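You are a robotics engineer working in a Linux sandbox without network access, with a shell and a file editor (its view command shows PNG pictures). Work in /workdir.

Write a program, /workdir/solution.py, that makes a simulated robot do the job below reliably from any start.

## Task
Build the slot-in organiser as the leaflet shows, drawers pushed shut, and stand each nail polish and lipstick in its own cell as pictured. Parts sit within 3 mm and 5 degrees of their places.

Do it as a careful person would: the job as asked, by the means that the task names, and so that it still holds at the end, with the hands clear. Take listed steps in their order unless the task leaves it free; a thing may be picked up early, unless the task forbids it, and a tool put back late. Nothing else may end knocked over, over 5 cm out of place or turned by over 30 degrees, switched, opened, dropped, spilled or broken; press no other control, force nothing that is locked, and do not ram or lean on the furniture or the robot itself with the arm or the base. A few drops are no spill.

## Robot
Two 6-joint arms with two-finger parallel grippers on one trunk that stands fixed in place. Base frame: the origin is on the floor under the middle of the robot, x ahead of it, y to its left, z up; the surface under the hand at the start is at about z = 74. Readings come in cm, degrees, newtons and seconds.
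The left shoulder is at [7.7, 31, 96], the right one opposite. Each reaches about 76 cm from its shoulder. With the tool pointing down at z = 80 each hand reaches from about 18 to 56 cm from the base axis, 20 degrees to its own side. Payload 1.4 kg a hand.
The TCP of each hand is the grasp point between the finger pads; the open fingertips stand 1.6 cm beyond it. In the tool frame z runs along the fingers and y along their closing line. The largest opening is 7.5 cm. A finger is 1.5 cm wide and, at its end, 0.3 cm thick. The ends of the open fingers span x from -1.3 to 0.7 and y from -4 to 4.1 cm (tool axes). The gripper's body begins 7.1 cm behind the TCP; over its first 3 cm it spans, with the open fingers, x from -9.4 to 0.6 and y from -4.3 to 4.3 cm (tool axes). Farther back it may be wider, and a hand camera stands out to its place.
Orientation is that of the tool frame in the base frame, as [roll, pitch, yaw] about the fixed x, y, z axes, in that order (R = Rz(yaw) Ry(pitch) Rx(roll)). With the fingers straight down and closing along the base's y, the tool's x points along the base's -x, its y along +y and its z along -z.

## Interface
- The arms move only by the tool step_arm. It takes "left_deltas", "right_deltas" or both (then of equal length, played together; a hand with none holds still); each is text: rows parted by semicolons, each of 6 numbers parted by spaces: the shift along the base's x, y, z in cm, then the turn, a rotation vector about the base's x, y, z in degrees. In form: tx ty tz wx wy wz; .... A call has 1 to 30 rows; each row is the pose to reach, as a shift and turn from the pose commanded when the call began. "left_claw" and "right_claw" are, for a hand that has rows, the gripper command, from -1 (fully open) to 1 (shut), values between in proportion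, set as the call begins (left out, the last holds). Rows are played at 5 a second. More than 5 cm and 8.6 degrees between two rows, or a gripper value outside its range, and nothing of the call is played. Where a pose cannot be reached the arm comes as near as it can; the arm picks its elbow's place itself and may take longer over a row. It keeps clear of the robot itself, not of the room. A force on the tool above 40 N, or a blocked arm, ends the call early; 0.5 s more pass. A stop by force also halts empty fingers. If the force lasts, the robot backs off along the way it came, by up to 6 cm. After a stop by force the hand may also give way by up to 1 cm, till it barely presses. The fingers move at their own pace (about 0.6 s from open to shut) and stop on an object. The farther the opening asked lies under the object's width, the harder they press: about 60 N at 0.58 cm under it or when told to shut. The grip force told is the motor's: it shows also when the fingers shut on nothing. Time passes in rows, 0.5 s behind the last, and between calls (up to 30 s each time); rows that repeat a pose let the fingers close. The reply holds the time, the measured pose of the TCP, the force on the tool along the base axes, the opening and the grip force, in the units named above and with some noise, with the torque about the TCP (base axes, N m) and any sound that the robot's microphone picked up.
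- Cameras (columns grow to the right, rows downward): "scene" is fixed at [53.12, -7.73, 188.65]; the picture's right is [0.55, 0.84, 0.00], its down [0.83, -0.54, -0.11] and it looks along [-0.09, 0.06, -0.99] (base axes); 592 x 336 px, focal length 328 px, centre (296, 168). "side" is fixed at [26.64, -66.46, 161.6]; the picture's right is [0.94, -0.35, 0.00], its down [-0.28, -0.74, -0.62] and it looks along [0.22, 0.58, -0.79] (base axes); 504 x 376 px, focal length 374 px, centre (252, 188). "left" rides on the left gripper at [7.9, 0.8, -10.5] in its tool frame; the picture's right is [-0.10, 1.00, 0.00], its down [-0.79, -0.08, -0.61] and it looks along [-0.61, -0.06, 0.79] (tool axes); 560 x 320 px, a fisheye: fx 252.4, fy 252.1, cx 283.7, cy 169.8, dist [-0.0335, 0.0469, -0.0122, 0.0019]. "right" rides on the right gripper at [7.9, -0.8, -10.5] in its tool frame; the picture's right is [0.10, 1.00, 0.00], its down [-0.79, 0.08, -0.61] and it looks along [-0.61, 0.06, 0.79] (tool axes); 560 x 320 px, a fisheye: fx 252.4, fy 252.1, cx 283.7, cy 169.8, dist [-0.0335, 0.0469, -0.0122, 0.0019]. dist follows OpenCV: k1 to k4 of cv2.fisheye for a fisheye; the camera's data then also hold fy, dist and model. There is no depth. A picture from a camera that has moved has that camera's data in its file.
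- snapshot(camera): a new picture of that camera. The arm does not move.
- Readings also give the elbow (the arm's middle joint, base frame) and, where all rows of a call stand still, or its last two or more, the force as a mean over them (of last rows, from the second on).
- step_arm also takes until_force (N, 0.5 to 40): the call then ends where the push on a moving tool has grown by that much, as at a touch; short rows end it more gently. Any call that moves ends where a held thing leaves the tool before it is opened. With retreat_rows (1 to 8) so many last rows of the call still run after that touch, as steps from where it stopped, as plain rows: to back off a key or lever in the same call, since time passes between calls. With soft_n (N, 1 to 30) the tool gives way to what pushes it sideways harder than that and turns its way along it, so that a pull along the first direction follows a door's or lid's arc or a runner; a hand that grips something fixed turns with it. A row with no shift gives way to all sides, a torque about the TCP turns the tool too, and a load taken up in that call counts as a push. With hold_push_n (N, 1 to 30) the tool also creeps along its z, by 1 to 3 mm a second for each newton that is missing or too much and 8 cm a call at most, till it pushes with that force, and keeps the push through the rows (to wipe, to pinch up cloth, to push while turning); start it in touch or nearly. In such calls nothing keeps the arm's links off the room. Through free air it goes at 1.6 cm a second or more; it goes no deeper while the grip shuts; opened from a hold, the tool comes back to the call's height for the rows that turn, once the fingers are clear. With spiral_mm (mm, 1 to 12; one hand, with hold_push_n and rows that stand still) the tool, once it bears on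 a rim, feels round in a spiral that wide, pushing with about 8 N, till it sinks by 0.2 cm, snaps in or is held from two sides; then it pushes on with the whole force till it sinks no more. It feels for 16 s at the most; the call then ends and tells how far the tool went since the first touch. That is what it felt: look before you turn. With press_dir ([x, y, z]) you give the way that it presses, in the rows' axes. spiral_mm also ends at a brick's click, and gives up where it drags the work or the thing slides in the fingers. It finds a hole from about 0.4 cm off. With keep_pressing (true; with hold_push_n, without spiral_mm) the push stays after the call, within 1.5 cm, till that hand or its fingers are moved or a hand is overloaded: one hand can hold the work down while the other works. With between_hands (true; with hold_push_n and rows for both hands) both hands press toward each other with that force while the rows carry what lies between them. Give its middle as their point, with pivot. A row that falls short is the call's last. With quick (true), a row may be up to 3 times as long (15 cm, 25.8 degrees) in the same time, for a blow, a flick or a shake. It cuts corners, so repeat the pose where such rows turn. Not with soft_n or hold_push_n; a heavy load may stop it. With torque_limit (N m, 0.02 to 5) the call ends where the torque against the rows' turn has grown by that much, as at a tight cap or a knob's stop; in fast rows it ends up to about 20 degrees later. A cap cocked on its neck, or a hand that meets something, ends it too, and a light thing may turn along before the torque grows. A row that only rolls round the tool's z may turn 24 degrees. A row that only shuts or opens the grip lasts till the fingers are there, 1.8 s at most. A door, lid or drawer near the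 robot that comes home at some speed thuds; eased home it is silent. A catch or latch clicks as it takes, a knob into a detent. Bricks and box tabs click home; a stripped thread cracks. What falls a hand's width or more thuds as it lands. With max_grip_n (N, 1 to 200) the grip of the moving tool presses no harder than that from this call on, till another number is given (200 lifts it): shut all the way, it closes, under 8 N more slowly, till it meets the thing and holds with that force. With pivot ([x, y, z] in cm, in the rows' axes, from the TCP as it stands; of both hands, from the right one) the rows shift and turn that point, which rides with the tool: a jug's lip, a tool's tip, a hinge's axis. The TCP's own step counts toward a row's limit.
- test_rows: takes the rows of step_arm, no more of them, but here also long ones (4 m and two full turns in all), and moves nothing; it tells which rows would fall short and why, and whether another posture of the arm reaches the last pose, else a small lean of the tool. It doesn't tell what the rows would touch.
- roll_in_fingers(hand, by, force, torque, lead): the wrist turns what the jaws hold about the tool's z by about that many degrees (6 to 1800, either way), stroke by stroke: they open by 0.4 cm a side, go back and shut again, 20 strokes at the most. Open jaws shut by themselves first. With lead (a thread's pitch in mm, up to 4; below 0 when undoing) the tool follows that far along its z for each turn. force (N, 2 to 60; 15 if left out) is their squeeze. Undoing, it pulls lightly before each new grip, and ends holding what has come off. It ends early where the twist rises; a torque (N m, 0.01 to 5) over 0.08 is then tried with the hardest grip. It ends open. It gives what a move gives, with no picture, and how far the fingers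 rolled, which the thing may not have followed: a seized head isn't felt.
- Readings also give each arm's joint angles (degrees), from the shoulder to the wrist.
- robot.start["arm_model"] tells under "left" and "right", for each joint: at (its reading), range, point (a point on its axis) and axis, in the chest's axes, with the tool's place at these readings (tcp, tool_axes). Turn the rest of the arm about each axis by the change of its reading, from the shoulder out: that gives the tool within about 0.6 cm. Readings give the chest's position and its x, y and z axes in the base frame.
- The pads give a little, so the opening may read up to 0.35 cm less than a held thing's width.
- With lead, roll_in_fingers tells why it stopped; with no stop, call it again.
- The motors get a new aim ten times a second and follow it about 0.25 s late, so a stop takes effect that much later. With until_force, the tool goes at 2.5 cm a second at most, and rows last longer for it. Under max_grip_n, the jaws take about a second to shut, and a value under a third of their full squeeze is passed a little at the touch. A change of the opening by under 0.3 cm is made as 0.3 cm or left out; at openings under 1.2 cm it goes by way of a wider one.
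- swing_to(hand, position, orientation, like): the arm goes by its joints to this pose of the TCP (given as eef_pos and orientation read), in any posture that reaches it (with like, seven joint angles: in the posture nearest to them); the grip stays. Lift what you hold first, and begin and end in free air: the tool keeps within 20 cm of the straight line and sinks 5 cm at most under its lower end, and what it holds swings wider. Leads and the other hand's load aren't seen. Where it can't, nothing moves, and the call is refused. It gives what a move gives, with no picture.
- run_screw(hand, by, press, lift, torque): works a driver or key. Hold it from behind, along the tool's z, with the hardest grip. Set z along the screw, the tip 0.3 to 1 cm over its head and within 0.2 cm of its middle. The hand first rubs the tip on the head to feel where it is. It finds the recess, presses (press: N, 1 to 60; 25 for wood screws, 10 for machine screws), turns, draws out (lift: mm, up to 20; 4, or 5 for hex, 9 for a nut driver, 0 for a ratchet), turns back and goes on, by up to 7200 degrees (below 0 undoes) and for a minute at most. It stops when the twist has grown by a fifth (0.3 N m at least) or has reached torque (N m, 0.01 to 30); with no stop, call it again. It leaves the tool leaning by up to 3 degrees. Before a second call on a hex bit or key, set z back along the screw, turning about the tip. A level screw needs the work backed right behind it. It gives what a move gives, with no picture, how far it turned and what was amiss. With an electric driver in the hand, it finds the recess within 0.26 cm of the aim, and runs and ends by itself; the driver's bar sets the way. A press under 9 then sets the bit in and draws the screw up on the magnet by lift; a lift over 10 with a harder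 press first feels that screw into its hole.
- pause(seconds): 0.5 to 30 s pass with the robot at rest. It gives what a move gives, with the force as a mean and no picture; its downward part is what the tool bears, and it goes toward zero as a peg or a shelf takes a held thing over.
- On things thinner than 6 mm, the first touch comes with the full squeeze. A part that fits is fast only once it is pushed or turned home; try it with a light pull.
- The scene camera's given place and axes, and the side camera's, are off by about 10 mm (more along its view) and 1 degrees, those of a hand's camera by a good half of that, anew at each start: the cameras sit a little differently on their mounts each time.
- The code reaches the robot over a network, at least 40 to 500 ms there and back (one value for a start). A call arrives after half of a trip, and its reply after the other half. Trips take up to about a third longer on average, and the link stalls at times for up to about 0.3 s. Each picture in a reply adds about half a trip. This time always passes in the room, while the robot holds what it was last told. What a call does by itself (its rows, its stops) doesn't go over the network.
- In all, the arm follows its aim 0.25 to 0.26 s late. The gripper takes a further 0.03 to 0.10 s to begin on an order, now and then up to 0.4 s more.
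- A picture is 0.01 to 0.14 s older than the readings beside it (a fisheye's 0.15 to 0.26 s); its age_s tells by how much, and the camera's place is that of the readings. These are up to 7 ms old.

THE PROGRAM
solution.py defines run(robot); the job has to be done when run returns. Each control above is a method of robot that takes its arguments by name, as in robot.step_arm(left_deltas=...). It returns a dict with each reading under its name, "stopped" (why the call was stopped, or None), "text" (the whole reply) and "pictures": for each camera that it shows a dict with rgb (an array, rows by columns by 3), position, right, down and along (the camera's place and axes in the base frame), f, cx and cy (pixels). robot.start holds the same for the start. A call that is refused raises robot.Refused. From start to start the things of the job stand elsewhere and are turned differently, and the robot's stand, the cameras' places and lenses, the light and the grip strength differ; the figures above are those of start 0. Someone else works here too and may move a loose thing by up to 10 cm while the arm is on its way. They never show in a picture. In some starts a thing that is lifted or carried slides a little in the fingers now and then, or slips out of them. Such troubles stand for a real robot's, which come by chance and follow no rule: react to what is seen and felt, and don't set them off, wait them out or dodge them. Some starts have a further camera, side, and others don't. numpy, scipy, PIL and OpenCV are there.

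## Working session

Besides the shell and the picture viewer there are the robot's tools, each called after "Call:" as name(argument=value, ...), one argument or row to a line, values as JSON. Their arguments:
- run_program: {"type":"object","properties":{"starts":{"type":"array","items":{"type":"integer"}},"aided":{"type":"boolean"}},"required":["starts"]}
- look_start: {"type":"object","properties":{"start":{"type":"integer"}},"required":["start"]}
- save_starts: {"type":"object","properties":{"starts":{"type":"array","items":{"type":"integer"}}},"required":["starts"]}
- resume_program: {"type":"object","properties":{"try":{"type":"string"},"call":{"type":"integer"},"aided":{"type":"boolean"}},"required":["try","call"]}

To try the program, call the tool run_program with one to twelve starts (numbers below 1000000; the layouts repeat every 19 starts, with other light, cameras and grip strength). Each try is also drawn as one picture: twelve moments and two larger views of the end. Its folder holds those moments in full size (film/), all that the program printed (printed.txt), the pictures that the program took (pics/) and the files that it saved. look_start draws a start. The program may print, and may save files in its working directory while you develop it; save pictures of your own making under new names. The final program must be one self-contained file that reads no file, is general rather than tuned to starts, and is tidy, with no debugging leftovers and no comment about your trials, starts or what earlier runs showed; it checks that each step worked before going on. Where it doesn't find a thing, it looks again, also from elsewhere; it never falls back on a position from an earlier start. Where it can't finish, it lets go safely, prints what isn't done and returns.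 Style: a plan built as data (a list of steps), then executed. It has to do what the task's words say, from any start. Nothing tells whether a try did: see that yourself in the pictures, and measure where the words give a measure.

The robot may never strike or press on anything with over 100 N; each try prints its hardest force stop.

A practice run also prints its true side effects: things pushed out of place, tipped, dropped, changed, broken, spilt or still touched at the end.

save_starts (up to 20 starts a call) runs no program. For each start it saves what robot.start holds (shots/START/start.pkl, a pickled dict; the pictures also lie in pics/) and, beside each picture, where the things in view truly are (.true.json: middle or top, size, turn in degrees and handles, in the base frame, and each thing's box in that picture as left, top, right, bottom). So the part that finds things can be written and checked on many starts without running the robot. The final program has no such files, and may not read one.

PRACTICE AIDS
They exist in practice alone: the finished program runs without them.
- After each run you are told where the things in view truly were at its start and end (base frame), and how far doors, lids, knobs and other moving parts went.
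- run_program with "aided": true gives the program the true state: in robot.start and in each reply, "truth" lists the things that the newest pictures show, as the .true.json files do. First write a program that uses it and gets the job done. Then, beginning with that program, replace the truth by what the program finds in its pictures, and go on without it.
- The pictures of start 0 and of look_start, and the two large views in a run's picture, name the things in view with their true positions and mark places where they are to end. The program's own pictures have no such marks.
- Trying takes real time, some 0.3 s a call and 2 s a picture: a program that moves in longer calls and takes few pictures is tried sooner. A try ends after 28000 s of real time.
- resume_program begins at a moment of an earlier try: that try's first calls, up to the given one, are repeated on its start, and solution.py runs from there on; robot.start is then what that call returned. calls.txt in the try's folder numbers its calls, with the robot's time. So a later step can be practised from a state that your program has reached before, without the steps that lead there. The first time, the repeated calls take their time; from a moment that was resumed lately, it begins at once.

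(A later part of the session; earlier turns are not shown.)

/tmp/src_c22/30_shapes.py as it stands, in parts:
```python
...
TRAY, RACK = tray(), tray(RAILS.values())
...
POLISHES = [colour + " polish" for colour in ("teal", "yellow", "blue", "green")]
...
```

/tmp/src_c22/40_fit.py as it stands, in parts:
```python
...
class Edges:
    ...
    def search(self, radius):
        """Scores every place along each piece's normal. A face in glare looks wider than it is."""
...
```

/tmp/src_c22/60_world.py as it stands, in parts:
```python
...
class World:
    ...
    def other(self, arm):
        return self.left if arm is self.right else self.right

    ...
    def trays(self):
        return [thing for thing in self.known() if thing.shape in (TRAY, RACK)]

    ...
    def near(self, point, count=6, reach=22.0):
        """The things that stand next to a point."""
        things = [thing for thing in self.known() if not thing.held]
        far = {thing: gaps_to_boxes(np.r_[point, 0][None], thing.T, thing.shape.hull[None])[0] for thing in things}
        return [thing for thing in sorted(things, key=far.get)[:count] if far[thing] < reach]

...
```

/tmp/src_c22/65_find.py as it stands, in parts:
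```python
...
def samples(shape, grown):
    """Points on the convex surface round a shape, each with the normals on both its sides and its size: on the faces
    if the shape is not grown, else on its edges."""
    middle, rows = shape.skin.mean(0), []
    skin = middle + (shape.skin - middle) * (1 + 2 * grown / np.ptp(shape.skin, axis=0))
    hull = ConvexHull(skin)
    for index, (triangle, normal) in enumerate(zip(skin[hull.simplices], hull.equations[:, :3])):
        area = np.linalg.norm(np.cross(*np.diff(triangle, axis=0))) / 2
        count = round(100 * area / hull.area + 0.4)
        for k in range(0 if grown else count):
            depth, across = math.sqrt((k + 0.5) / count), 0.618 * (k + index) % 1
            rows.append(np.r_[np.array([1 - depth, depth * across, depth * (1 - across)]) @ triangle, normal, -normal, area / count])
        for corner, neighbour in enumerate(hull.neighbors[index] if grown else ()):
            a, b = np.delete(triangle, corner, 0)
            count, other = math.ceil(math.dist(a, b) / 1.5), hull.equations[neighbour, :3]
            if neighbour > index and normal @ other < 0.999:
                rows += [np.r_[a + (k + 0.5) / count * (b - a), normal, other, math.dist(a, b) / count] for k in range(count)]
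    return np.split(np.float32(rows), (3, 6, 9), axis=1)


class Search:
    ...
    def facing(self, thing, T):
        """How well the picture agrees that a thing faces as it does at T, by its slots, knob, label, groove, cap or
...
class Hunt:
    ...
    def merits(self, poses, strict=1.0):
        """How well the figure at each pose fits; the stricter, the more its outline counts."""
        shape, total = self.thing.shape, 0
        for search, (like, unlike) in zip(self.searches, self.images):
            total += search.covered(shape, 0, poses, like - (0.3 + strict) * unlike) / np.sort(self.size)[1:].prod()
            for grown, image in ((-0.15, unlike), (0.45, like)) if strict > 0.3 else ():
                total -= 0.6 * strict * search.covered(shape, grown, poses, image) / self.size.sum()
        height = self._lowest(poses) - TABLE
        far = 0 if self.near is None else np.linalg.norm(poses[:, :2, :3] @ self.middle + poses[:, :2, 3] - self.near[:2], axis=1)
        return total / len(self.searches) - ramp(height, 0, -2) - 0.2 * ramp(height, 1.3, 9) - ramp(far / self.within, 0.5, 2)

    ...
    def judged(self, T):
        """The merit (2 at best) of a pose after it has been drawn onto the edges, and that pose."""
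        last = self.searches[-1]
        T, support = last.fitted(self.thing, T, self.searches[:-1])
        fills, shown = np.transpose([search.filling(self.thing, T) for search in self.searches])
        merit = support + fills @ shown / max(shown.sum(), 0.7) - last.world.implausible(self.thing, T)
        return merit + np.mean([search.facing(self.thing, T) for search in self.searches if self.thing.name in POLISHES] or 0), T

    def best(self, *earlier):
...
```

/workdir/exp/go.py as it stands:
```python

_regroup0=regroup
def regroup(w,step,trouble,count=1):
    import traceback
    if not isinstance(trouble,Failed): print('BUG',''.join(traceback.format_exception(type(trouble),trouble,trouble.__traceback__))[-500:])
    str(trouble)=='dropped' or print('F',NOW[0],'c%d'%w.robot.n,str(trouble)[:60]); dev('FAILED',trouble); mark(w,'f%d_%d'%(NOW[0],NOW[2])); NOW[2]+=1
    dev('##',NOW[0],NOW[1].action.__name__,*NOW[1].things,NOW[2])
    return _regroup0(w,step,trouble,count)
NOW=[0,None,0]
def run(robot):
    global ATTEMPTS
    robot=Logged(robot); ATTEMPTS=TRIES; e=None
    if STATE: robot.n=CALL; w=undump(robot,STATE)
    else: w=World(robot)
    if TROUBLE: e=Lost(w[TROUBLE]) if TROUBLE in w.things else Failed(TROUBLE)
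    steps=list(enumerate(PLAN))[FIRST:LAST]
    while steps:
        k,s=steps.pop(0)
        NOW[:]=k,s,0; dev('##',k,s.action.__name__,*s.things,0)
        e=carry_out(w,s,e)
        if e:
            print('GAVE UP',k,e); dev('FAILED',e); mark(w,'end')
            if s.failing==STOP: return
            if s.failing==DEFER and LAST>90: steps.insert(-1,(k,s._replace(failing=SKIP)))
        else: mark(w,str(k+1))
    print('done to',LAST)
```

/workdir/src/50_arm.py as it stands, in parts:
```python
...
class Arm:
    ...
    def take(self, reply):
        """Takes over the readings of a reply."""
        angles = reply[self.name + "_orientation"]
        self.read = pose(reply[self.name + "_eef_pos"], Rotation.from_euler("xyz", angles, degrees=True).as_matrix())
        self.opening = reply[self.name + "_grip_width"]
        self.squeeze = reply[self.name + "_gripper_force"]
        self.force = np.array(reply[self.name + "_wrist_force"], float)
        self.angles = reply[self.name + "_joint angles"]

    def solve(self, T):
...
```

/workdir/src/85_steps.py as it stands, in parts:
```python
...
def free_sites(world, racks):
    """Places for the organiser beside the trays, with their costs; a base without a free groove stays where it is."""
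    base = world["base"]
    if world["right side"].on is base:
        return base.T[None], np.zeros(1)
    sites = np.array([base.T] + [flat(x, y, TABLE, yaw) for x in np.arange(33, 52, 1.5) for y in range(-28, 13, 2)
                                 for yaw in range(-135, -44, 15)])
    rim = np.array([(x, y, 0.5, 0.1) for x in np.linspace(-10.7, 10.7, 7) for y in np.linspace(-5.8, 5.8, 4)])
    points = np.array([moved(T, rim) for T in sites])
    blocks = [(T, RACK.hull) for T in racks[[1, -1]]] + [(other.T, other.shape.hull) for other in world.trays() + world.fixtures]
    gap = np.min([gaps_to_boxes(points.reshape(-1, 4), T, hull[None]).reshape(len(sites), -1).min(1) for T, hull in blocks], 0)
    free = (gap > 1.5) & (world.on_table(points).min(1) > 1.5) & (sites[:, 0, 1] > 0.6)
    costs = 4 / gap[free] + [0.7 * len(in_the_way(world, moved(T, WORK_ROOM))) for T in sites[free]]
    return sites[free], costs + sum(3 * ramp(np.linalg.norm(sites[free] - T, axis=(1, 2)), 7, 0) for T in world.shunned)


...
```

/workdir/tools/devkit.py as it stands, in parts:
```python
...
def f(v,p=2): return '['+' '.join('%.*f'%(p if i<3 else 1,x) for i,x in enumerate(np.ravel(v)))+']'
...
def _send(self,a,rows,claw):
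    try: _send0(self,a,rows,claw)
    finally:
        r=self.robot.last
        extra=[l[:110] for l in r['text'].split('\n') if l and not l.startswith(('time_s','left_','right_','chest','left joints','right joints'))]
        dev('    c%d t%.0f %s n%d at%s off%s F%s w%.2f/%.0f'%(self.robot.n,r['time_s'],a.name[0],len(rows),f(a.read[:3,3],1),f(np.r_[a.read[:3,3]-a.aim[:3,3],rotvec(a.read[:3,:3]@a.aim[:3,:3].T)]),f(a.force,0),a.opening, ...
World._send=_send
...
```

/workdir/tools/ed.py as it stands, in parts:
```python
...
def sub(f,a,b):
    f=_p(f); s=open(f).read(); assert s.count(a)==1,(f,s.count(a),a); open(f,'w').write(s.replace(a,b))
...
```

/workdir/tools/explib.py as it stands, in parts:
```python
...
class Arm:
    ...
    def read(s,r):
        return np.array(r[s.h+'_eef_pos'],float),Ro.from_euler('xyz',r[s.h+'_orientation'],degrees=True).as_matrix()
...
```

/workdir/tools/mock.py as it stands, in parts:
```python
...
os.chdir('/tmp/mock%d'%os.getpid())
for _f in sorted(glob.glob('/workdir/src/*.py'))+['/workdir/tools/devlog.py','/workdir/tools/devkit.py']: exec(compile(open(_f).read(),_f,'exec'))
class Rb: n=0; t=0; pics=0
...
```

```bash
cd /workdir && python3 - <<'EOF'
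exec(open('/workdir/tools/ed.py').read())
sub('50_arm','''        self.opening = reply[self.name + "_grip_width"]
        self.squeeze = reply[self.name + "_gripper_force"]
        self.force = np.array(reply[self.name + "_wrist_force"], float)
        self.angles = reply[self.name + "_joint angles"]
''','''        self.opening, self.angles = reply[self.name + "_grip_width"], reply[self.name + "_joint angles"]
''')
sub('65_find','''            rows.append(np.r_[np.array([1 - depth, depth * across, depth * (1 - across)]) @ triangle, normal, -normal, area / count])
''','''            point = np.array([1 - depth, depth * across, depth * (1 - across)]) @ triangle
            rows.append(np.r_[point, normal, -normal, area / count])
''')
sub('65_find','''        far = 0 if self.near is None else np.linalg.norm(poses[:, :2, :3] @ self.middle + poses[:, :2, 3] - self.near[:2], axis=1)
''','''        middles = poses[:, :2, :3] @ self.middle + poses[:, :2, 3]
        far = 0 if self.near is None else np.linalg.norm(middles - self.near[:2], axis=1)
''')
sub('65_find','''        return merit + np.mean([search.facing(self.thing, T) for search in self.searches if self.thing.name in POLISHES] or 0), T
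''','''        facing = [search.facing(self.thing, T) for search in self.searches if self.thing.name in POLISHES]
        return merit + np.mean(facing or 0), T
''')
sub('85_steps','''    blocks = [(T, RACK.hull) for T in racks[[1, -1]]] + [(other.T, other.shape.hull) for other in world.trays() + world.fixtures]
''','''    blocks = [(T, RACK.hull) for T in racks[[1, -1]]]
    blocks += [(other.T, other.shape.hull) for other in world.trays() + world.fixtures]
''')
s=open('/workdir/tools/devkit.py').read()
s=s.replace("f(a.force,0),a.opening,a.squeeze)","f(r[a.name+'_wrist_force'],0),a.opening,r[a.name+'_gripper_force'])")
open('/workdir/tools/devkit.py','w').write(s)
EOF
sed -n 44,53p src/65_find.py; (timeout 200 python3 tools/mock.py st/1/s.txt | tail -3 &  timeout 200 python3 tools/mock.py st/15/s.txt | tail -3; wait); python3 tools/go.py 99 9
```

```text
    skin = middle + (shape.skin - middle) * (1 + 2 * grown / np.ptp(shape.skin, axis=0))
    hull = ConvexHull(skin)
    for index, (triangle, normal) in enumerate(zip(skin[hull.simplices], hull.equations[:, :3])):
        area = np.linalg.norm(np.cross(*np.diff(triangle, axis=0))) / 2
        count = round(100 * area / hull.area + 0.4)
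        for k in range(0 if grown else count):
            depth, across = math.sqrt((k + 0.5) / count), 0.618 * (k + index) % 1
            point = np.array([1 - depth, depth * across, depth * (1 - across)]) @ triangle
            rows.append(np.r_[point, normal, -normal, area / count])
        for corner, neighbour in enumerate(hull.neighbors[index] if grown else ()):
1 calls 300 pics 197 t 1012 cpu 32 1:site(40,-8|-105) pull 0.0 | 2:l:purlip r:bas r:yelpol
15 calls 341 pics 215 t 1147 cpu 39 1:site(40,-16|-135) pull 15.0 | 2:r:secdra r:bas r:pinlip | 3:l:purlip r:oralip l:rac | 9:r:firdra r:firdra
3599 lines
call 0
```

Call:
run_program(
  starts=[171,172,173,174,156,158,160,164,165,166,168,170],
)

```text
start 171: the program ran to its end; ended at 1396 s after 757 calls; force stops 0; side effects: none; picture: runs/059_start171/film.png
truly, at the start (base frame, cm): organiser base middle [51.7, -5.2, 75.0], turned 14.0 degrees; back panel middle [63.7, 26.5, 77.5], turned -90.0 degrees; side panel middle [59.3, 32.8, 77.5], turned -90.0 degrees; side panel middle [59.3, 20.2, 77.5], turned -90.0 degrees; small drawer middle [47.7, -30.5, 76.7], turned -90.0 degrees; small drawer middle [47.7, -42.5, 76.7], turned -90.0 degrees; top deck middle [60.5, -36.5, 76.2], turned -90.0 degrees; long divider middle [54.9, 26.5, 76.0], turned -90.0 degrees; short divider middle [50.7, 32.5, 76.0], turned -90.0 degrees; short divider middle [50.7, 20.5, 76.0], turned -90.0 degrees; short divider middle [46.5, 26.5, 76.0], turned -90.0 degrees; teal nail polish middle [33.6, -36.9, 78.0], turned 130.0 degrees; yellow nail polish middle [41.2, -21.6, 78.0], turned -24.0 degrees; blue nail polish middle [33.9, -42.9, 78.0], turned -93.0 degrees; green nail polish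 middle [39.7, -37.6, 78.5], turned -81.0 degrees; red lipstick middle [55.0, 12.0, 77.7], turned 39.0 degrees
truly, at the end (base frame, cm): organiser base middle [39.4, 0.5, 75.0], turned -91.0 degrees; back panel middle [43.1, 0.5, 77.8], turned -91.0 degrees; side panel middle [39.6, 9.5, 77.8], turned -1.0 degrees; side panel middle [39.5, -8.3, 77.8], turned 0.0 degrees; small drawer middle [37.8, -3.8, 77.8], turned -91.0 degrees; small drawer middle [37.9, 5.0, 77.8], turned -91.0 degrees; top deck middle [39.5, 0.6, 81.9], turned -90.0 degrees; long divider middle [39.5, 0.6, 82.7], turned -90.0 degrees; short divider middle [39.5, 5.0, 82.7], turned 180.0 degrees; short divider middle [39.5, -3.8, 82.7], turned 0.0 degrees; short divider middle [39.5, 0.6, 82.7], turned 0.0 degrees; teal nail polish middle [41.5, 7.2, 85.2], turned -126.0 degrees; yellow nail polish middle [41.5, 2.7, 85.2], turned 80.0 degrees; blue nail polish middle [41.5, -1.5, 85.2], turned -48.0 degrees; green nail polish middle [41.3, -5.9, 85.2], turned -66.0 degrees; red lipstick middle [37.6, 7.0, 84.9], turned 83.0 degrees
F 23 c639 the pink lipstick did not go home
done to 99

start 172: the program ran to its end; ended at 1351 s after 722 calls; force stops 0; side effects: none; picture: runs/059_start172/film.png
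truly, at the start (base frame, cm): organiser base middle [45.2, -2.8, 75.0], turned -19.0 degrees; back panel middle [58.7, 21.5, 77.5], turned -90.0 degrees; side panel middle [54.3, 27.8, 77.5], turned -90.0 degrees; side panel middle [54.3, 15.2, 77.5], turned -90.0 degrees; small drawer middle [41.2, -38.2, 76.7], turned 90.0 degrees; small drawer middle [41.5, -48.1, 76.7], turned -92.0 degrees; top deck middle [54.5, -42.6, 76.2], turned -92.0 degrees; long divider middle [49.9, 21.5, 76.0], turned -90.0 degrees; short divider middle [45.7, 27.5, 76.0], turned -90.0 degrees; short divider middle [45.7, 15.5, 76.0], turned -90.0 degrees; short divider middle [41.5, 21.5, 76.0], turned -90.0 degrees; teal nail polish middle [33.0, -44.6, 78.5], turned -92.0 degrees; yellow nail polish middle [33.4, -21.8, 78.0], turned 62.0 degrees; blue nail polish middle [32.8, -50.4, 78.5], turned -92.0 degrees; green nail polish middle [33.3, -38.8, 78.5], turned -92.0 degrees; red lipstick middle [38.4, 32.8, 78.2], turned 89.0 degrees
truly, at the end (base frame, cm): organiser base middle [40.4, -5.8, 75.0], turned -106.0 degrees; back panel middle [43.9, -6.8, 77.8], turned -106.0 degrees; side panel middle [42.8, 2.8, 77.8], turned -16.0 degrees; side panel middle [38.1, -14.4, 77.8], turned -16.0 degrees; small drawer middle [40.1, -1.1, 77.8], turned -105.0 degrees; small drawer middle [37.7, -9.6, 77.8], turned -106.0 degrees; top deck middle [40.3, -5.7, 81.9], turned -105.0 degrees; long divider middle [40.3, -5.7, 82.7], turned 75.0 degrees; short divider middle [41.5, -1.5, 82.7], turned -15.0 degrees; short divider middle [39.2, -10.0, 82.7], turned -15.0 degrees; short divider middle [40.3, -5.7, 82.7], turned -15.0 degrees; teal nail polish middle [44.2, 0.1,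 85.2], turned 28.0 degrees; yellow nail polish middle [42.8, -4.1, 85.2], turned 61.0 degrees; blue nail polish middle [41.6, -8.3, 85.2], turned 56.0 degrees; green nail polish middle [40.5, -12.5, 85.2], turned 131.0 degrees; red lipstick middle [40.0, 1.0, 84.9], turned 73.0 degrees
F 23 c575 the pink lipstick did not go home
F 24 c661 the purple lipstick does not sit in its place
done to 99

start 173: the program ran to its end; ended at 1475 s after 756 calls; force stops 0; side effects: none; picture: runs/059_start173/film.png
truly, at the start (base frame, cm): organiser base middle [58.3, -0.3, 75.0], turned -169.0 degrees; back panel middle [68.7, 29.4, 77.5], turned -92.0 degrees; side panel middle [64.6, 35.9, 77.5], turned -92.0 degrees; side panel middle [64.0, 23.3, 77.5], turned -92.0 degrees; small drawer middle [54.9, -23.4, 76.7], turned -90.0 degrees; small drawer middle [54.9, -35.4, 76.7], turned -90.0 degrees; top deck middle [67.7, -29.3, 76.2], turned -90.0 degrees; long divider middle [59.9, 29.8, 76.0], turned -92.0 degrees; short divider middle [56.0, 36.0, 76.0], turned -92.0 degrees; short divider middle [55.5, 24.0, 76.0], turned -92.0 degrees; short divider middle [51.5, 30.1, 76.0], turned -92.0 degrees; teal nail polish middle [46.3, -32.3, 78.5], turned -90.0 degrees; yellow nail polish middle [46.3, -20.7, 78.5], turned -90.0 degrees; blue nail polish middle [41.4, -42.1, 78.0], turned 54.0 degrees; green nail polish middle [41.1, -28.2, 78.0], turned 155.0 degrees; red lipstick middle [54.1, 44.4, 77.7], turned 72.0 degrees
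truly, at the end (base frame, cm): organiser base middle [41.4, 1.9, 75.0], turned -93.0 degrees; back panel middle [45.1, 1.8, 77.8], turned 87.0 degrees; side panel middle [41.1, -7.0, 77.8], turned -3.0 degrees; small drawer middle [39.6, -2.4, 77.8], turned -93.0 degrees; small drawer middle [40.0, 6.4, 77.8], turned -93.0 degrees; top deck middle [41.4, 2.0, 81.9], turned -92.0 degrees; long divider middle [41.4, 2.0, 82.7], turned 88.0 degrees; short divider middle [41.5, 6.4, 82.7], turned 178.0 degrees; short divider middle [41.2, -2.4, 82.7], turned -2.0 degrees; short divider middle [41.4, 2.0, 82.7], turned 178.0 degrees; teal nail polish middle [43.9, 8.5, 85.2], turned -17.0 degrees; yellow nail polish middle [43.6, 4.3, 85.2], turned -48.0 degrees; blue nail polish middle [43.4, -0.2, 85.2], turned 97.0 degrees; green nail polish middle [43.0, -4.5, 85.2], turned -12.0 degrees; red lipstick middle [39.6, 8.6, 84.9], turned -50.0 degrees; pink lipstick middle [39.3, 4.3, 84.9], turned -72.0 degrees
F 9 c189 the first drawer is not where it was
F 20 c534 the blue polish does not sit in its place
done to 99

start 174: the program ran to its end; ended at 1527 s after 736 calls; force stops 0; side effects: none; picture: runs/059_start174/film.png
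truly, at the start (base frame, cm): organiser base middle [50.3, -9.8, 75.0], turned -174.0 degrees; back panel middle [58.7, 21.5, 77.5], turned -90.0 degrees; side panel middle [54.3, 27.8, 77.5], turned -90.0 degrees; side panel middle [54.3, 15.2, 77.5], turned -90.0 degrees; small drawer middle [43.4, -37.1, 76.7], turned -94.0 degrees; small drawer middle [42.6, -49.1, 76.7], turned -94.0 degrees; top deck middle [55.7, -43.9, 76.2], turned -94.0 degrees; long divider middle [49.9, 21.5, 76.0], turned -90.0 degrees; short divider middle [45.7, 27.5, 76.0], turned -90.0 degrees; short divider middle [45.7, 15.5, 76.0], turned -90.0 degrees; short divider middle [41.5, 21.5, 76.0], turned -90.0 degrees; teal nail polish middle [29.1, -27.4, 78.0], turned 18.0 degrees; yellow nail polish middle [35.0, -33.8, 78.5], turned -94.0 degrees; blue nail polish middle [32.4, -47.1, 78.5], turned 71.0 degrees; green nail polish middle [34.6, -39.6, 78.5], turned -94.0 degrees; red lipstick middle [63.9, 29.0, 77.7], turned 162.0 degrees
truly, at the end (base frame, cm): organiser base middle [38.3, -6.5, 75.0], turned -108.0 degrees; back panel middle [41.8, -7.6, 77.8], turned -108.0 degrees; side panel middle [41.1, 2.0, 77.8], turned -18.0 degrees; side panel middle [35.6, -15.0, 77.8], turned -18.0 degrees; small drawer middle [38.1, -1.8, 77.8], turned -108.0 degrees; small drawer middle [35.4, -10.2, 77.8], turned -108.0 degrees; top deck middle [38.2, -6.4, 81.9], turned -108.0 degrees; long divider middle [38.2, -6.4, 82.7], turned 72.0 degrees; short divider middle [39.5, -2.2, 82.7], turned -18.0 degrees; short divider middle [36.9, -10.6, 82.7], turned -18.0 degrees; short divider middle [38.2, -6.4, 82.7], turned -18.0 degrees; teal nail polish middle [42.3, -0.8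, 85.2], turned -31.0 degrees; yellow nail polish middle [40.9, -4.9, 85.2], turned -96.0 degrees; blue nail polish middle [39.5, -9.3, 85.2], turned -140.0 degrees; green nail polish middle [38.1, -13.1, 85.2], turned -66.0 degrees; red lipstick middle [38.1, 0.4, 84.9], turned 115.0 degrees
F 18 c366 stopped in row 4 (right hand): the held thing left the tool;
F 18 c430 the teal polish does not sit in its place
F 25 c707 the orange lipstick does not sit in its place
done to 99

start 156: the program ran to its end; ended at 1590 s after 689 calls; force stops 0; side effects: none; picture: runs/059_start156/film.png
truly, at the start (base frame, cm): organiser base middle [61.0, -3.2, 75.0], turned -118.0 degrees; back panel middle [68.7, 26.5, 77.5], turned -90.0 degrees; side panel middle [64.3, 32.8, 77.5], turned -90.0 degrees; side panel middle [64.3, 20.2, 77.5], turned -90.0 degrees; small drawer middle [42.3, -15.7, 76.2], turned -175.0 degrees; small drawer middle [54.8, -42.1, 76.7], turned -90.0 degrees; top deck middle [67.6, -36.1, 76.2], turned -90.0 degrees; long divider middle [59.9, 26.5, 76.0], turned -90.0 degrees; short divider middle [55.7, 32.5, 76.0], turned -90.0 degrees; short divider middle [55.7, 20.5, 76.0], turned -90.0 degrees; short divider middle [51.5, 26.5, 76.0], turned -90.0 degrees; teal nail polish middle [59.3, -50.9, 78.0], turned -52.0 degrees; yellow nail polish middle [46.2, -27.4, 78.5], turned -90.0 degrees; blue nail polish middle [39.0, -29.4, 78.0], turned -100.0 degrees; green nail polish middle [52.2, -34.1, 78.5], turned -20.0 degrees; red lipstick middle [48.7, 29.8, 78.2], turned 93.0 degrees
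truly, at the end (base frame, cm): organiser base middle [43.2, -2.0, 75.0], turned -91.0 degrees; back panel middle [46.9, -2.0, 77.8], turned -91.0 degrees; side panel middle [43.4, 6.9, 77.8], turned 0.0 degrees; side panel middle [43.2, -10.9, 77.8], turned -1.0 degrees; small drawer middle [41.6, -6.4, 77.8], turned -91.0 degrees; small drawer middle [41.7, 2.3, 77.8], turned -91.0 degrees; top deck middle [43.2, -2.0, 81.9], turned -90.0 degrees; long divider middle [43.2, -1.9, 82.7], turned -90.0 degrees; short divider middle [43.2, 2.4, 82.7], turned 180.0 degrees; short divider middle [43.2, -6.4, 82.7], turned 0.0 degrees; short divider middle [43.2, -2.0, 82.7], turned 180.0 degrees; teal nail polish middle [45.3, 4.7, 85.2], turned 7.0 degrees; yellow nail polish middle [45.3, 0.2, 85.2], turned -33.0 degrees; blue nail polish middle [45.3, -4.1, 85.2], turned 19.0 degrees; green nail polish middle [45.2, -8.5, 85.2], turned -21.0 degrees; red lipstick middle [41.2, 4.6, 84.9], turned 106.0 degrees
done to 99

start 158: the program ran to its end; ended at 328 s after 152 calls; force stops 0; side effects: org base on the floor; picture: runs/059_start158/film.png
truly, at the start (base frame, cm): organiser base middle [59.4, -4.1, 75.0], turned 103.0 degrees; back panel middle [68.7, 26.5, 77.5], turned -90.0 degrees; side panel middle [64.3, 32.8, 77.5], turned -90.0 degrees; side panel middle [64.3, 20.2, 77.5], turned -90.0 degrees; small drawer middle [43.4, -11.6, 76.2], turned -46.0 degrees; small drawer middle [50.9, -44.7, 76.7], turned -99.0 degrees; top deck middle [64.5, -40.9, 76.2], turned -99.0 degrees; long divider middle [59.9, 26.5, 76.0], turned -90.0 degrees; short divider middle [55.7, 32.5, 76.0], turned -90.0 degrees; short divider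 middle [55.7, 20.5, 76.0], turned -90.0 degrees; short divider middle [51.5, 26.5, 76.0], turned -90.0 degrees; teal nail polish middle [47.9, -37.1, 78.5], turned -103.0 degrees; yellow nail polish middle [53.8, -32.7, 78.5], turned -177.0 degrees; blue nail polish middle [42.3, -44.0, 78.5], turned -84.0 degrees; green nail polish middle [42.6, -35.5, 78.5], turned 24.0 degrees; red lipstick middle [52.9, 18.7, 78.2], turned 174.0 degrees
truly, at the end (base frame, cm): organiser base middle [50.2, -4.7, 1.0], turned -128.0 degrees; back panel middle [68.7, 26.5, 77.5], turned -90.0 degrees; side panel middle [64.3, 32.8, 77.5], turned -90.0 degrees; side panel middle [64.3, 20.2, 77.5], turned -90.0 degrees; small drawer middle [48.1, -60.1, 76.2], turned -120.0 degrees; small drawer middle [50.9, -44.7, 76.7], turned -99.0 degrees; top deck middle [64.5, -40.9, 76.2], turned -99.0 degrees; long divider middle [59.9, 26.5, 76.0], turned -90.0 degrees; short divider middle [55.7, 32.5, 76.0], turned -90.0 degrees; short divider middle [55.7, 20.5, 76.0], turned -90.0 degrees; short divider middle [51.5, 26.5, 76.0], turned -90.0 degrees; teal nail polish middle [47.9, -37.1, 78.5], turned -103.0 degrees; yellow nail polish middle [53.8, -32.7, 78.5], turned -177.0 degrees; blue nail polish middle [42.3, -44.0, 78.5], turned -84.0 degrees; green nail polish middle [42.6, -35.5, 78.5], turned 24.0 degrees; red lipstick middle [52.9, 18.7, 78.2], turned 174.0 degrees
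F 2 c72 the base is not where it was
F 2 c111 the base is nowhere to be seen
GAVE UP 2 the base is nowhere to be seen

start 160: the program ran to its end; ended at 1425 s after 774 calls; force stops 0; side effects: none; picture: runs/059_start160/film.png
truly, at the start (base frame, cm): organiser base middle [43.1, -15.1, 75.0], turned 147.0 degrees; back panel middle [59.8, 20.1, 77.5], turned -92.0 degrees; side panel middle [55.6, 26.6, 77.5], turned -92.0 degrees; side panel middle [55.2, 14.0, 77.5], turned -92.0 degrees; small drawer middle [42.7, -35.5, 76.7], turned -90.0 degrees; small drawer middle [42.7, -47.5, 76.7], turned -90.0 degrees; top deck middle [55.5, -41.5, 76.2], turned -90.0 degrees; long divider middle [51.0, 20.4, 76.0], turned -92.0 degrees; short divider middle [47.0, 26.5, 76.0], turned -92.0 degrees; short divider middle [46.6, 14.5, 76.0], turned -92.0 degrees; short divider middle [42.6, 20.7, 76.0], turned -92.0 degrees; teal nail polish middle [33.4, -56.4, 78.0], turned 123.0 degrees; yellow nail polish middle [32.6, -30.8, 78.5], turned -78.0 degrees; blue nail polish middle [34.1, -50.2, 78.5], turned -90.0 degrees; green nail polish middle [28.6, -36.7, 78.0], turned -161.0 degrees; red lipstick middle [36.5, 23.8, 78.2], turned -92.0 degrees
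truly, at the end (base frame, cm): organiser base middle [38.0, -6.4, 75.0], turned -108.0 degrees; back panel middle [41.5, -7.5, 77.8], turned -108.0 degrees; side panel middle [40.8, 2.0, 77.8], turned -18.0 degrees; side panel middle [35.3, -14.9, 77.8], turned -18.0 degrees; small drawer middle [37.9, -1.8, 77.8], turned -108.0 degrees; small drawer middle [35.1, -10.1, 77.8], turned -108.0 degrees; top deck middle [38.0, -6.3, 81.9], turned -108.0 degrees; long divider middle [38.0, -6.3, 82.7], turned 72.0 degrees; short divider middle [39.3, -2.1, 82.7], turned 162.0 degrees; short divider middle [36.6, -10.5, 82.7], turned -18.0 degrees; short divider middle [38.0, -6.3, 82.7], turned -18.0 degrees; teal nail polish middle [41.9, -0.8, 85.2], turned -120.0 degrees; yellow nail polish middle [40.5, -5.1, 85.2], turned -64.0 degrees; blue nail polish middle [39.1, -9.1, 85.2], turned 42.0 degrees; green nail polish middle [38.0, -13.0, 85.2], turned -148.0 degrees; red lipstick middle [38.2, 0.5, 84.9], turned -155.0 degrees
F 23 c579 the pink lipstick does not sit in its place
F 23 c637 the pink lipstick does not sit in its place
done to 99

start 164: the program ran to its end; ended at 1494 s after 767 calls; force stops 0; side effects: none; picture: runs/059_start164/film.png
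truly, at the start (base frame, cm): organiser base middle [59.9, 2.2, 75.0], turned -108.0 degrees; back panel middle [71.2, 30.9, 77.5], turned -91.0 degrees; side panel middle [66.8, 37.2, 77.5], turned -91.0 degrees; side panel middle [66.7, 24.6, 77.5], turned -91.0 degrees; small drawer middle [42.4, -8.6, 76.2], turned -95.0 degrees; small drawer middle [52.8, -37.9, 76.7], turned -88.0 degrees; top deck middle [65.5, -31.5, 76.2], turned -88.0 degrees; long divider middle [62.4, 31.0, 76.0], turned -91.0 degrees; short divider middle [58.2, 37.0, 76.0], turned -91.0 degrees; short divider middle [58.1, 25.0, 76.0], turned -91.0 degrees; short divider middle [54.0, 31.1, 76.0], turned -91.0 degrees; teal nail polish middle [49.9, -30.2, 78.5], turned 164.0 degrees; yellow nail polish middle [43.8, -23.4, 78.5], turned -88.0 degrees; blue nail polish middle [44.3, -40.8, 78.5], turned -88.0 degrees; green nail polish middle [55.0, -29.5, 78.5], turned -172.0 degrees; red lipstick middle [54.9, 39.5, 78.2], turned 22.0 degrees
truly, at the end (base frame, cm): organiser base middle [42.0, 1.5, 75.0], turned -92.0 degrees; back panel middle [45.7, 1.4, 77.8], turned -91.0 degrees; side panel middle [42.3, 10.4, 77.8], turned -1.0 degrees; side panel middle [41.8, -7.4, 77.8], turned -1.0 degrees; small drawer middle [40.3, -2.8, 77.8], turned -92.0 degrees; small drawer middle [40.6, 5.9, 77.8], turned -91.0 degrees; top deck middle [41.9, 1.5, 81.9], turned -91.0 degrees; long divider middle [41.9, 1.5, 82.7], turned 89.0 degrees; short divider middle [42.0, 5.9, 82.7], turned -1.0 degrees; short divider middle [41.8, -2.9, 82.7], turned -2.0 degrees; short divider middle [41.9, 1.5, 82.7], turned -1.0 degrees; teal nail polish middle [44.1, 8.0, 85.2], turned -152.0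 degrees; yellow nail polish middle [44.0, 3.8, 85.2], turned -15.0 degrees; blue nail polish middle [43.7, -0.9, 85.2], turned 1.0 degrees; green nail polish middle [43.9, -4.9, 85.2], turned -144.0 degrees; red lipstick middle [40.1, 8.1, 84.9], turned 35.0 degrees
F 23 c639 the pink lipstick did not go home
done to 99

start 165: the program ran to its end; ended at 1897 s after 859 calls; force stops 0; side effects: none; picture: runs/059_start165/film.png
truly, at the start (base frame, cm): organiser base middle [49.7, -21.5, 75.0], turned -28.0 degrees; back panel middle [68.7, 16.5, 77.5], turned -90.0 degrees; side panel middle [64.3, 22.8, 77.5], turned -90.0 degrees; side panel middle [64.3, 10.2, 77.5], turned -90.0 degrees; small drawer middle [55.2, -42.5, 76.7], turned -95.0 degrees; small drawer middle [54.2, -54.4, 76.7], turned -95.0 degrees; top deck middle [67.4, -49.6, 76.2], turned -95.0 degrees; long divider middle [59.9, 16.5, 76.0], turned -90.0 degrees; short divider middle [55.7, 22.5, 76.0], turned -90.0 degrees; short divider middle [55.7, 10.5, 76.0], turned -90.0 degrees; short divider middle [51.5, 16.5, 76.0], turned -90.0 degrees; teal nail polish middle [45.9, -50.6, 78.5], turned -95.0 degrees; yellow nail polish middle [47.9, -37.4, 78.5], turned -7.0 degrees; blue nail polish middle [41.6, -39.6, 78.0], turned -33.0 degrees; green nail polish middle [46.4, -44.8, 78.5], turned -95.0 degrees; red lipstick middle [45.3, 19.4, 78.2], turned -90.0 degrees
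truly, at the end (base frame, cm): organiser base middle [47.0, -11.4, 75.0], turned -136.0 degrees; back panel middle [49.6, -14.1, 77.8], turned -135.0 degrees; side panel middle [53.4, -5.2, 77.8], turned -45.0 degrees; side panel middle [40.7, -17.7, 77.8], turned -45.0 degrees; small drawer middle [42.8, -13.3, 77.8], turned -136.0 degrees; small drawer middle [49.1, -7.2, 77.8], turned -136.0 degrees; top deck middle [47.0, -11.4, 81.9], turned -135.0 degrees; long divider middle [47.0, -11.4, 82.7], turned -135.0 degrees; short divider middle [50.1, -8.3, 82.7], turned -45.0 degrees; short divider middle [43.9, -14.5, 82.7], turned 135.0 degrees; short divider middle [46.9, -11.4, 82.7], turned 135.0 degrees; teal nail polish middle [53.3, -8.2, 85.2], turned -110.0 degrees; yellow nail polish middle [50.1, -11.2, 85.2], turned 39.0 degrees; blue nail polish middle [46.8, -14.4, 85.2], turned 12.0 degrees; green nail polish middle [43.8, -17.5, 85.2], turned -35.0 degrees; red lipstick middle [50.1, -5.3, 84.9], turned -60.0 degrees
F 9 c306 the fingers did not shut on the first drawer
F 9 c321 the fingers did not shut on the first drawer
F 9 c336 the fingers did not shut on the first drawer
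done to 99

start 166: the program ran to its end; ended at 1571 s after 743 calls; force stops 0; side effects: none; picture: runs/059_start166/film.png
truly, at the start (base frame, cm): organiser base middle [55.4, -10.1, 75.0], turned -65.0 degrees; back panel middle [63.7, 21.5, 77.5], turned -90.0 degrees; side panel middle [59.3, 27.8, 77.5], turned -90.0 degrees; side panel middle [59.3, 15.2, 77.5], turned -90.0 degrees; small drawer middle [48.9, -38.5, 76.7], turned -88.0 degrees; small drawer middle [49.9, -52.8, 76.7], turned 7.0 degrees; top deck middle [62.0, -44.0, 76.2], turned -88.0 degrees; long divider middle [54.9, 21.5, 76.0], turned -90.0 degrees; short divider middle [50.7, 27.5, 76.0], turned -90.0 degrees; short divider middle [50.7, 15.5, 76.0], turned -90.0 degrees; short divider middle [46.5, 21.5, 76.0], turned -90.0 degrees; teal nail polish middle [40.7, -47.7, 78.5], turned -88.0 degrees; yellow nail polish middle [38.0, -22.7, 78.0], turned -136.0 degrees; blue nail polish middle [34.2, -54.9, 78.0], turned 162.0 degrees; green nail polish middle [35.1, -43.5, 78.0], turned 132.0 degrees; red lipstick middle [54.8, 7.2, 77.7], turned -21.0 degrees
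truly, at the end (base frame, cm): organiser base middle [40.2, -5.4, 75.0], turned -103.0 degrees; back panel middle [43.9, -6.3, 77.8], turned -103.0 degrees; side panel middle [42.4, 3.2, 77.8], turned -13.0 degrees; side panel middle [38.3, -14.1, 77.8], turned -13.0 degrees; small drawer middle [37.7, -9.3, 77.8], turned -104.0 degrees; small drawer middle [39.8, -0.7, 77.8], turned -103.0 degrees; top deck middle [40.3, -5.4, 81.9], turned -103.0 degrees; long divider middle [40.3, -5.4, 82.7], turned -103.0 degrees; short divider middle [41.3, -1.1, 82.7], turned 167.0 degrees; short divider middle [39.3, -9.7, 82.7], turned -13.0 degrees; short divider middle [40.3, -5.4, 82.7], turned -13.0 degrees; teal nail polish middle [43.8, 0.5, 85.2], turned -26.0 degrees; yellow nail polish middle [42.8, -3.6, 85.2], turned -135.0 degrees; blue nail polish middle [41.8, -7.9, 85.2], turned 43.0 degrees; green nail polish middle [40.8, -12.0, 85.2], turned 162.0 degrees; red lipstick middle [39.8, 1.3, 84.9], turned -4.0 degrees
F 24 c661 the purple lipstick did not go home
done to 99

start 168: the program ran to its end; ended at 1778 s after 905 calls; force stops 0; side effects: none; picture: runs/059_start168/film.png
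truly, at the start (base frame, cm): organiser base middle [53.5, -10.2, 75.0], turned -134.0 degrees; back panel middle [63.7, 21.5, 77.5], turned -90.0 degrees; side panel middle [59.3, 27.8, 77.5], turned -90.0 degrees; side panel middle [59.3, 15.2, 77.5], turned -90.0 degrees; small drawer middle [47.7, -35.5, 76.7], turned -90.0 degrees; small drawer middle [47.7, -47.5, 76.7], turned -90.0 degrees; top deck middle [60.5, -41.5, 76.2], turned -90.0 degrees; long divider middle [54.9, 21.5, 76.0], turned -90.0 degrees; short divider middle [50.7, 27.5, 76.0], turned -90.0 degrees; short divider middle [50.7, 15.5, 76.0], turned -90.0 degrees; short divider middle [46.5, 21.5, 76.0], turned -90.0 degrees; teal nail polish middle [39.1, -44.4, 78.5], turned -90.0 degrees; yellow nail polish middle [37.8, -21.6, 78.0], turned 47.0 degrees; blue nail polish middle [40.5, -56.3, 78.0], turned 30.0 degrees; green nail polish middle [39.1, -38.6, 78.5], turned -90.0 degrees; red lipstick middle [34.2, 35.8, 77.7], turned -49.0 degrees
truly, at the end (base frame, cm): organiser base middle [40.6, -8.2, 75.0], turned -107.0 degrees; back panel middle [44.1, -9.2, 77.8], turned -107.0 degrees; side panel middle [43.3, 0.4, 77.8], turned -17.0 degrees; side panel middle [38.1, -16.7, 77.8], turned -17.0 degrees; small drawer middle [37.8, -11.9, 77.8], turned -107.0 degrees; small drawer middle [40.4, -3.5, 77.8], turned -107.0 degrees; top deck middle [40.6, -8.1, 81.9], turned -107.0 degrees; long divider middle [40.6, -8.1, 82.7], turned -107.0 degrees; short divider middle [41.9, -3.9, 82.7], turned -17.0 degrees; short divider middle [39.3, -12.3, 82.7], turned -17.0 degrees; short divider middle [40.6, -8.1, 82.7], turned -17.0 degrees; teal nail polish middle [44.5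, -2.4, 85.2], turned 27.0 degrees; yellow nail polish middle [43.3, -6.7, 85.2], turned 30.0 degrees; blue nail polish middle [42.0, -10.6, 85.2], turned 74.0 degrees; green nail polish middle [40.6, -14.9, 85.2], turned -77.0 degrees; red lipstick middle [40.6, -1.2, 84.9], turned -68.0 degrees
F 13 c321 stopped in row 5 (left hand): the held thing left the tool; 
F 13 c386 the long divider is nowhere to be seen
F 22 c760 the red lipstick does not sit in its place
done to 99

start 170: the program ran to its end; ended at 1390 s after 759 calls; force stops 0; side effects: none; picture: runs/059_start170/film.png
truly, at the start (base frame, cm): organiser base middle [58.8, -7.8, 75.0], turned 84.0 degrees; back panel middle [70.5, 24.6, 77.5], turned -92.0 degrees; side panel middle [66.3, 31.0, 77.5], turned -92.0 degrees; side panel middle [66.0, 18.4, 77.5], turned -92.0 degrees; small drawer middle [54.5, -32.1, 76.7], turned -96.0 degrees; small drawer middle [53.2, -44.1, 76.7], turned -96.0 degrees; top deck middle [66.6, -39.4, 76.2], turned -96.0 degrees; long divider middle [61.7, 24.9, 76.0], turned -92.0 degrees; short divider middle [57.7, 31.0, 76.0], turned -92.0 degrees; short divider middle [57.4, 19.0, 76.0], turned -92.0 degrees; short divider middle [53.3, 25.1, 76.0], turned -92.0 degrees; teal nail polish middle [45.0, -40.1, 78.5], turned -96.0 degrees; yellow nail polish middle [43.7, -20.4, 78.0], turned 81.0 degrees; blue nail polish middle [44.4, -45.9, 78.5], turned -96.0 degrees; green nail polish middle [45.6, -34.3, 78.5], turned -96.0 degrees; red lipstick middle [39.3, 25.4, 77.7], turned -140.0 degrees
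truly, at the end (base frame, cm): organiser base middle [40.4, 0.9, 75.0], turned -87.0 degrees; back panel middle [44.1, 1.1, 77.8], turned -86.0 degrees; side panel middle [41.0, -8.0, 77.8], turned 3.0 degrees; small drawer middle [38.6, 5.2, 77.8], turned -87.0 degrees; small drawer middle [39.1, -3.6, 77.8], turned -87.0 degrees; top deck middle [40.4, 0.9, 81.9], turned -86.0 degrees; long divider middle [40.4, 0.9, 82.7], turned -86.0 degrees; short divider middle [40.1, 5.2, 82.7], turned -176.0 degrees; short divider middle [40.7, -3.5, 82.7], turned 4.0 degrees; short divider middle [40.4, 0.8, 82.7], turned -176.0 degrees; teal nail polish middle [42.0, 7.6, 85.2], turned 43.0 degrees; yellow nail polish middle [42.4, 3.2, 85.2], turned 113.0 degrees; blue nail polish middle [42.5, -1.0, 85.2], turned -3.0 degrees; green nail polish middle [42.8, -5.6, 85.2], turned -167.0 degrees; red lipstick middle [38.0, 7.4, 84.9], turned -46.0 degrees; pink lipstick middle [38.2, 2.7, 84.9], turned -125.0 degrees
F 9 c194 the first drawer is not where it was
F 21 c564 the green polish does not sit in its place
done to 99
```

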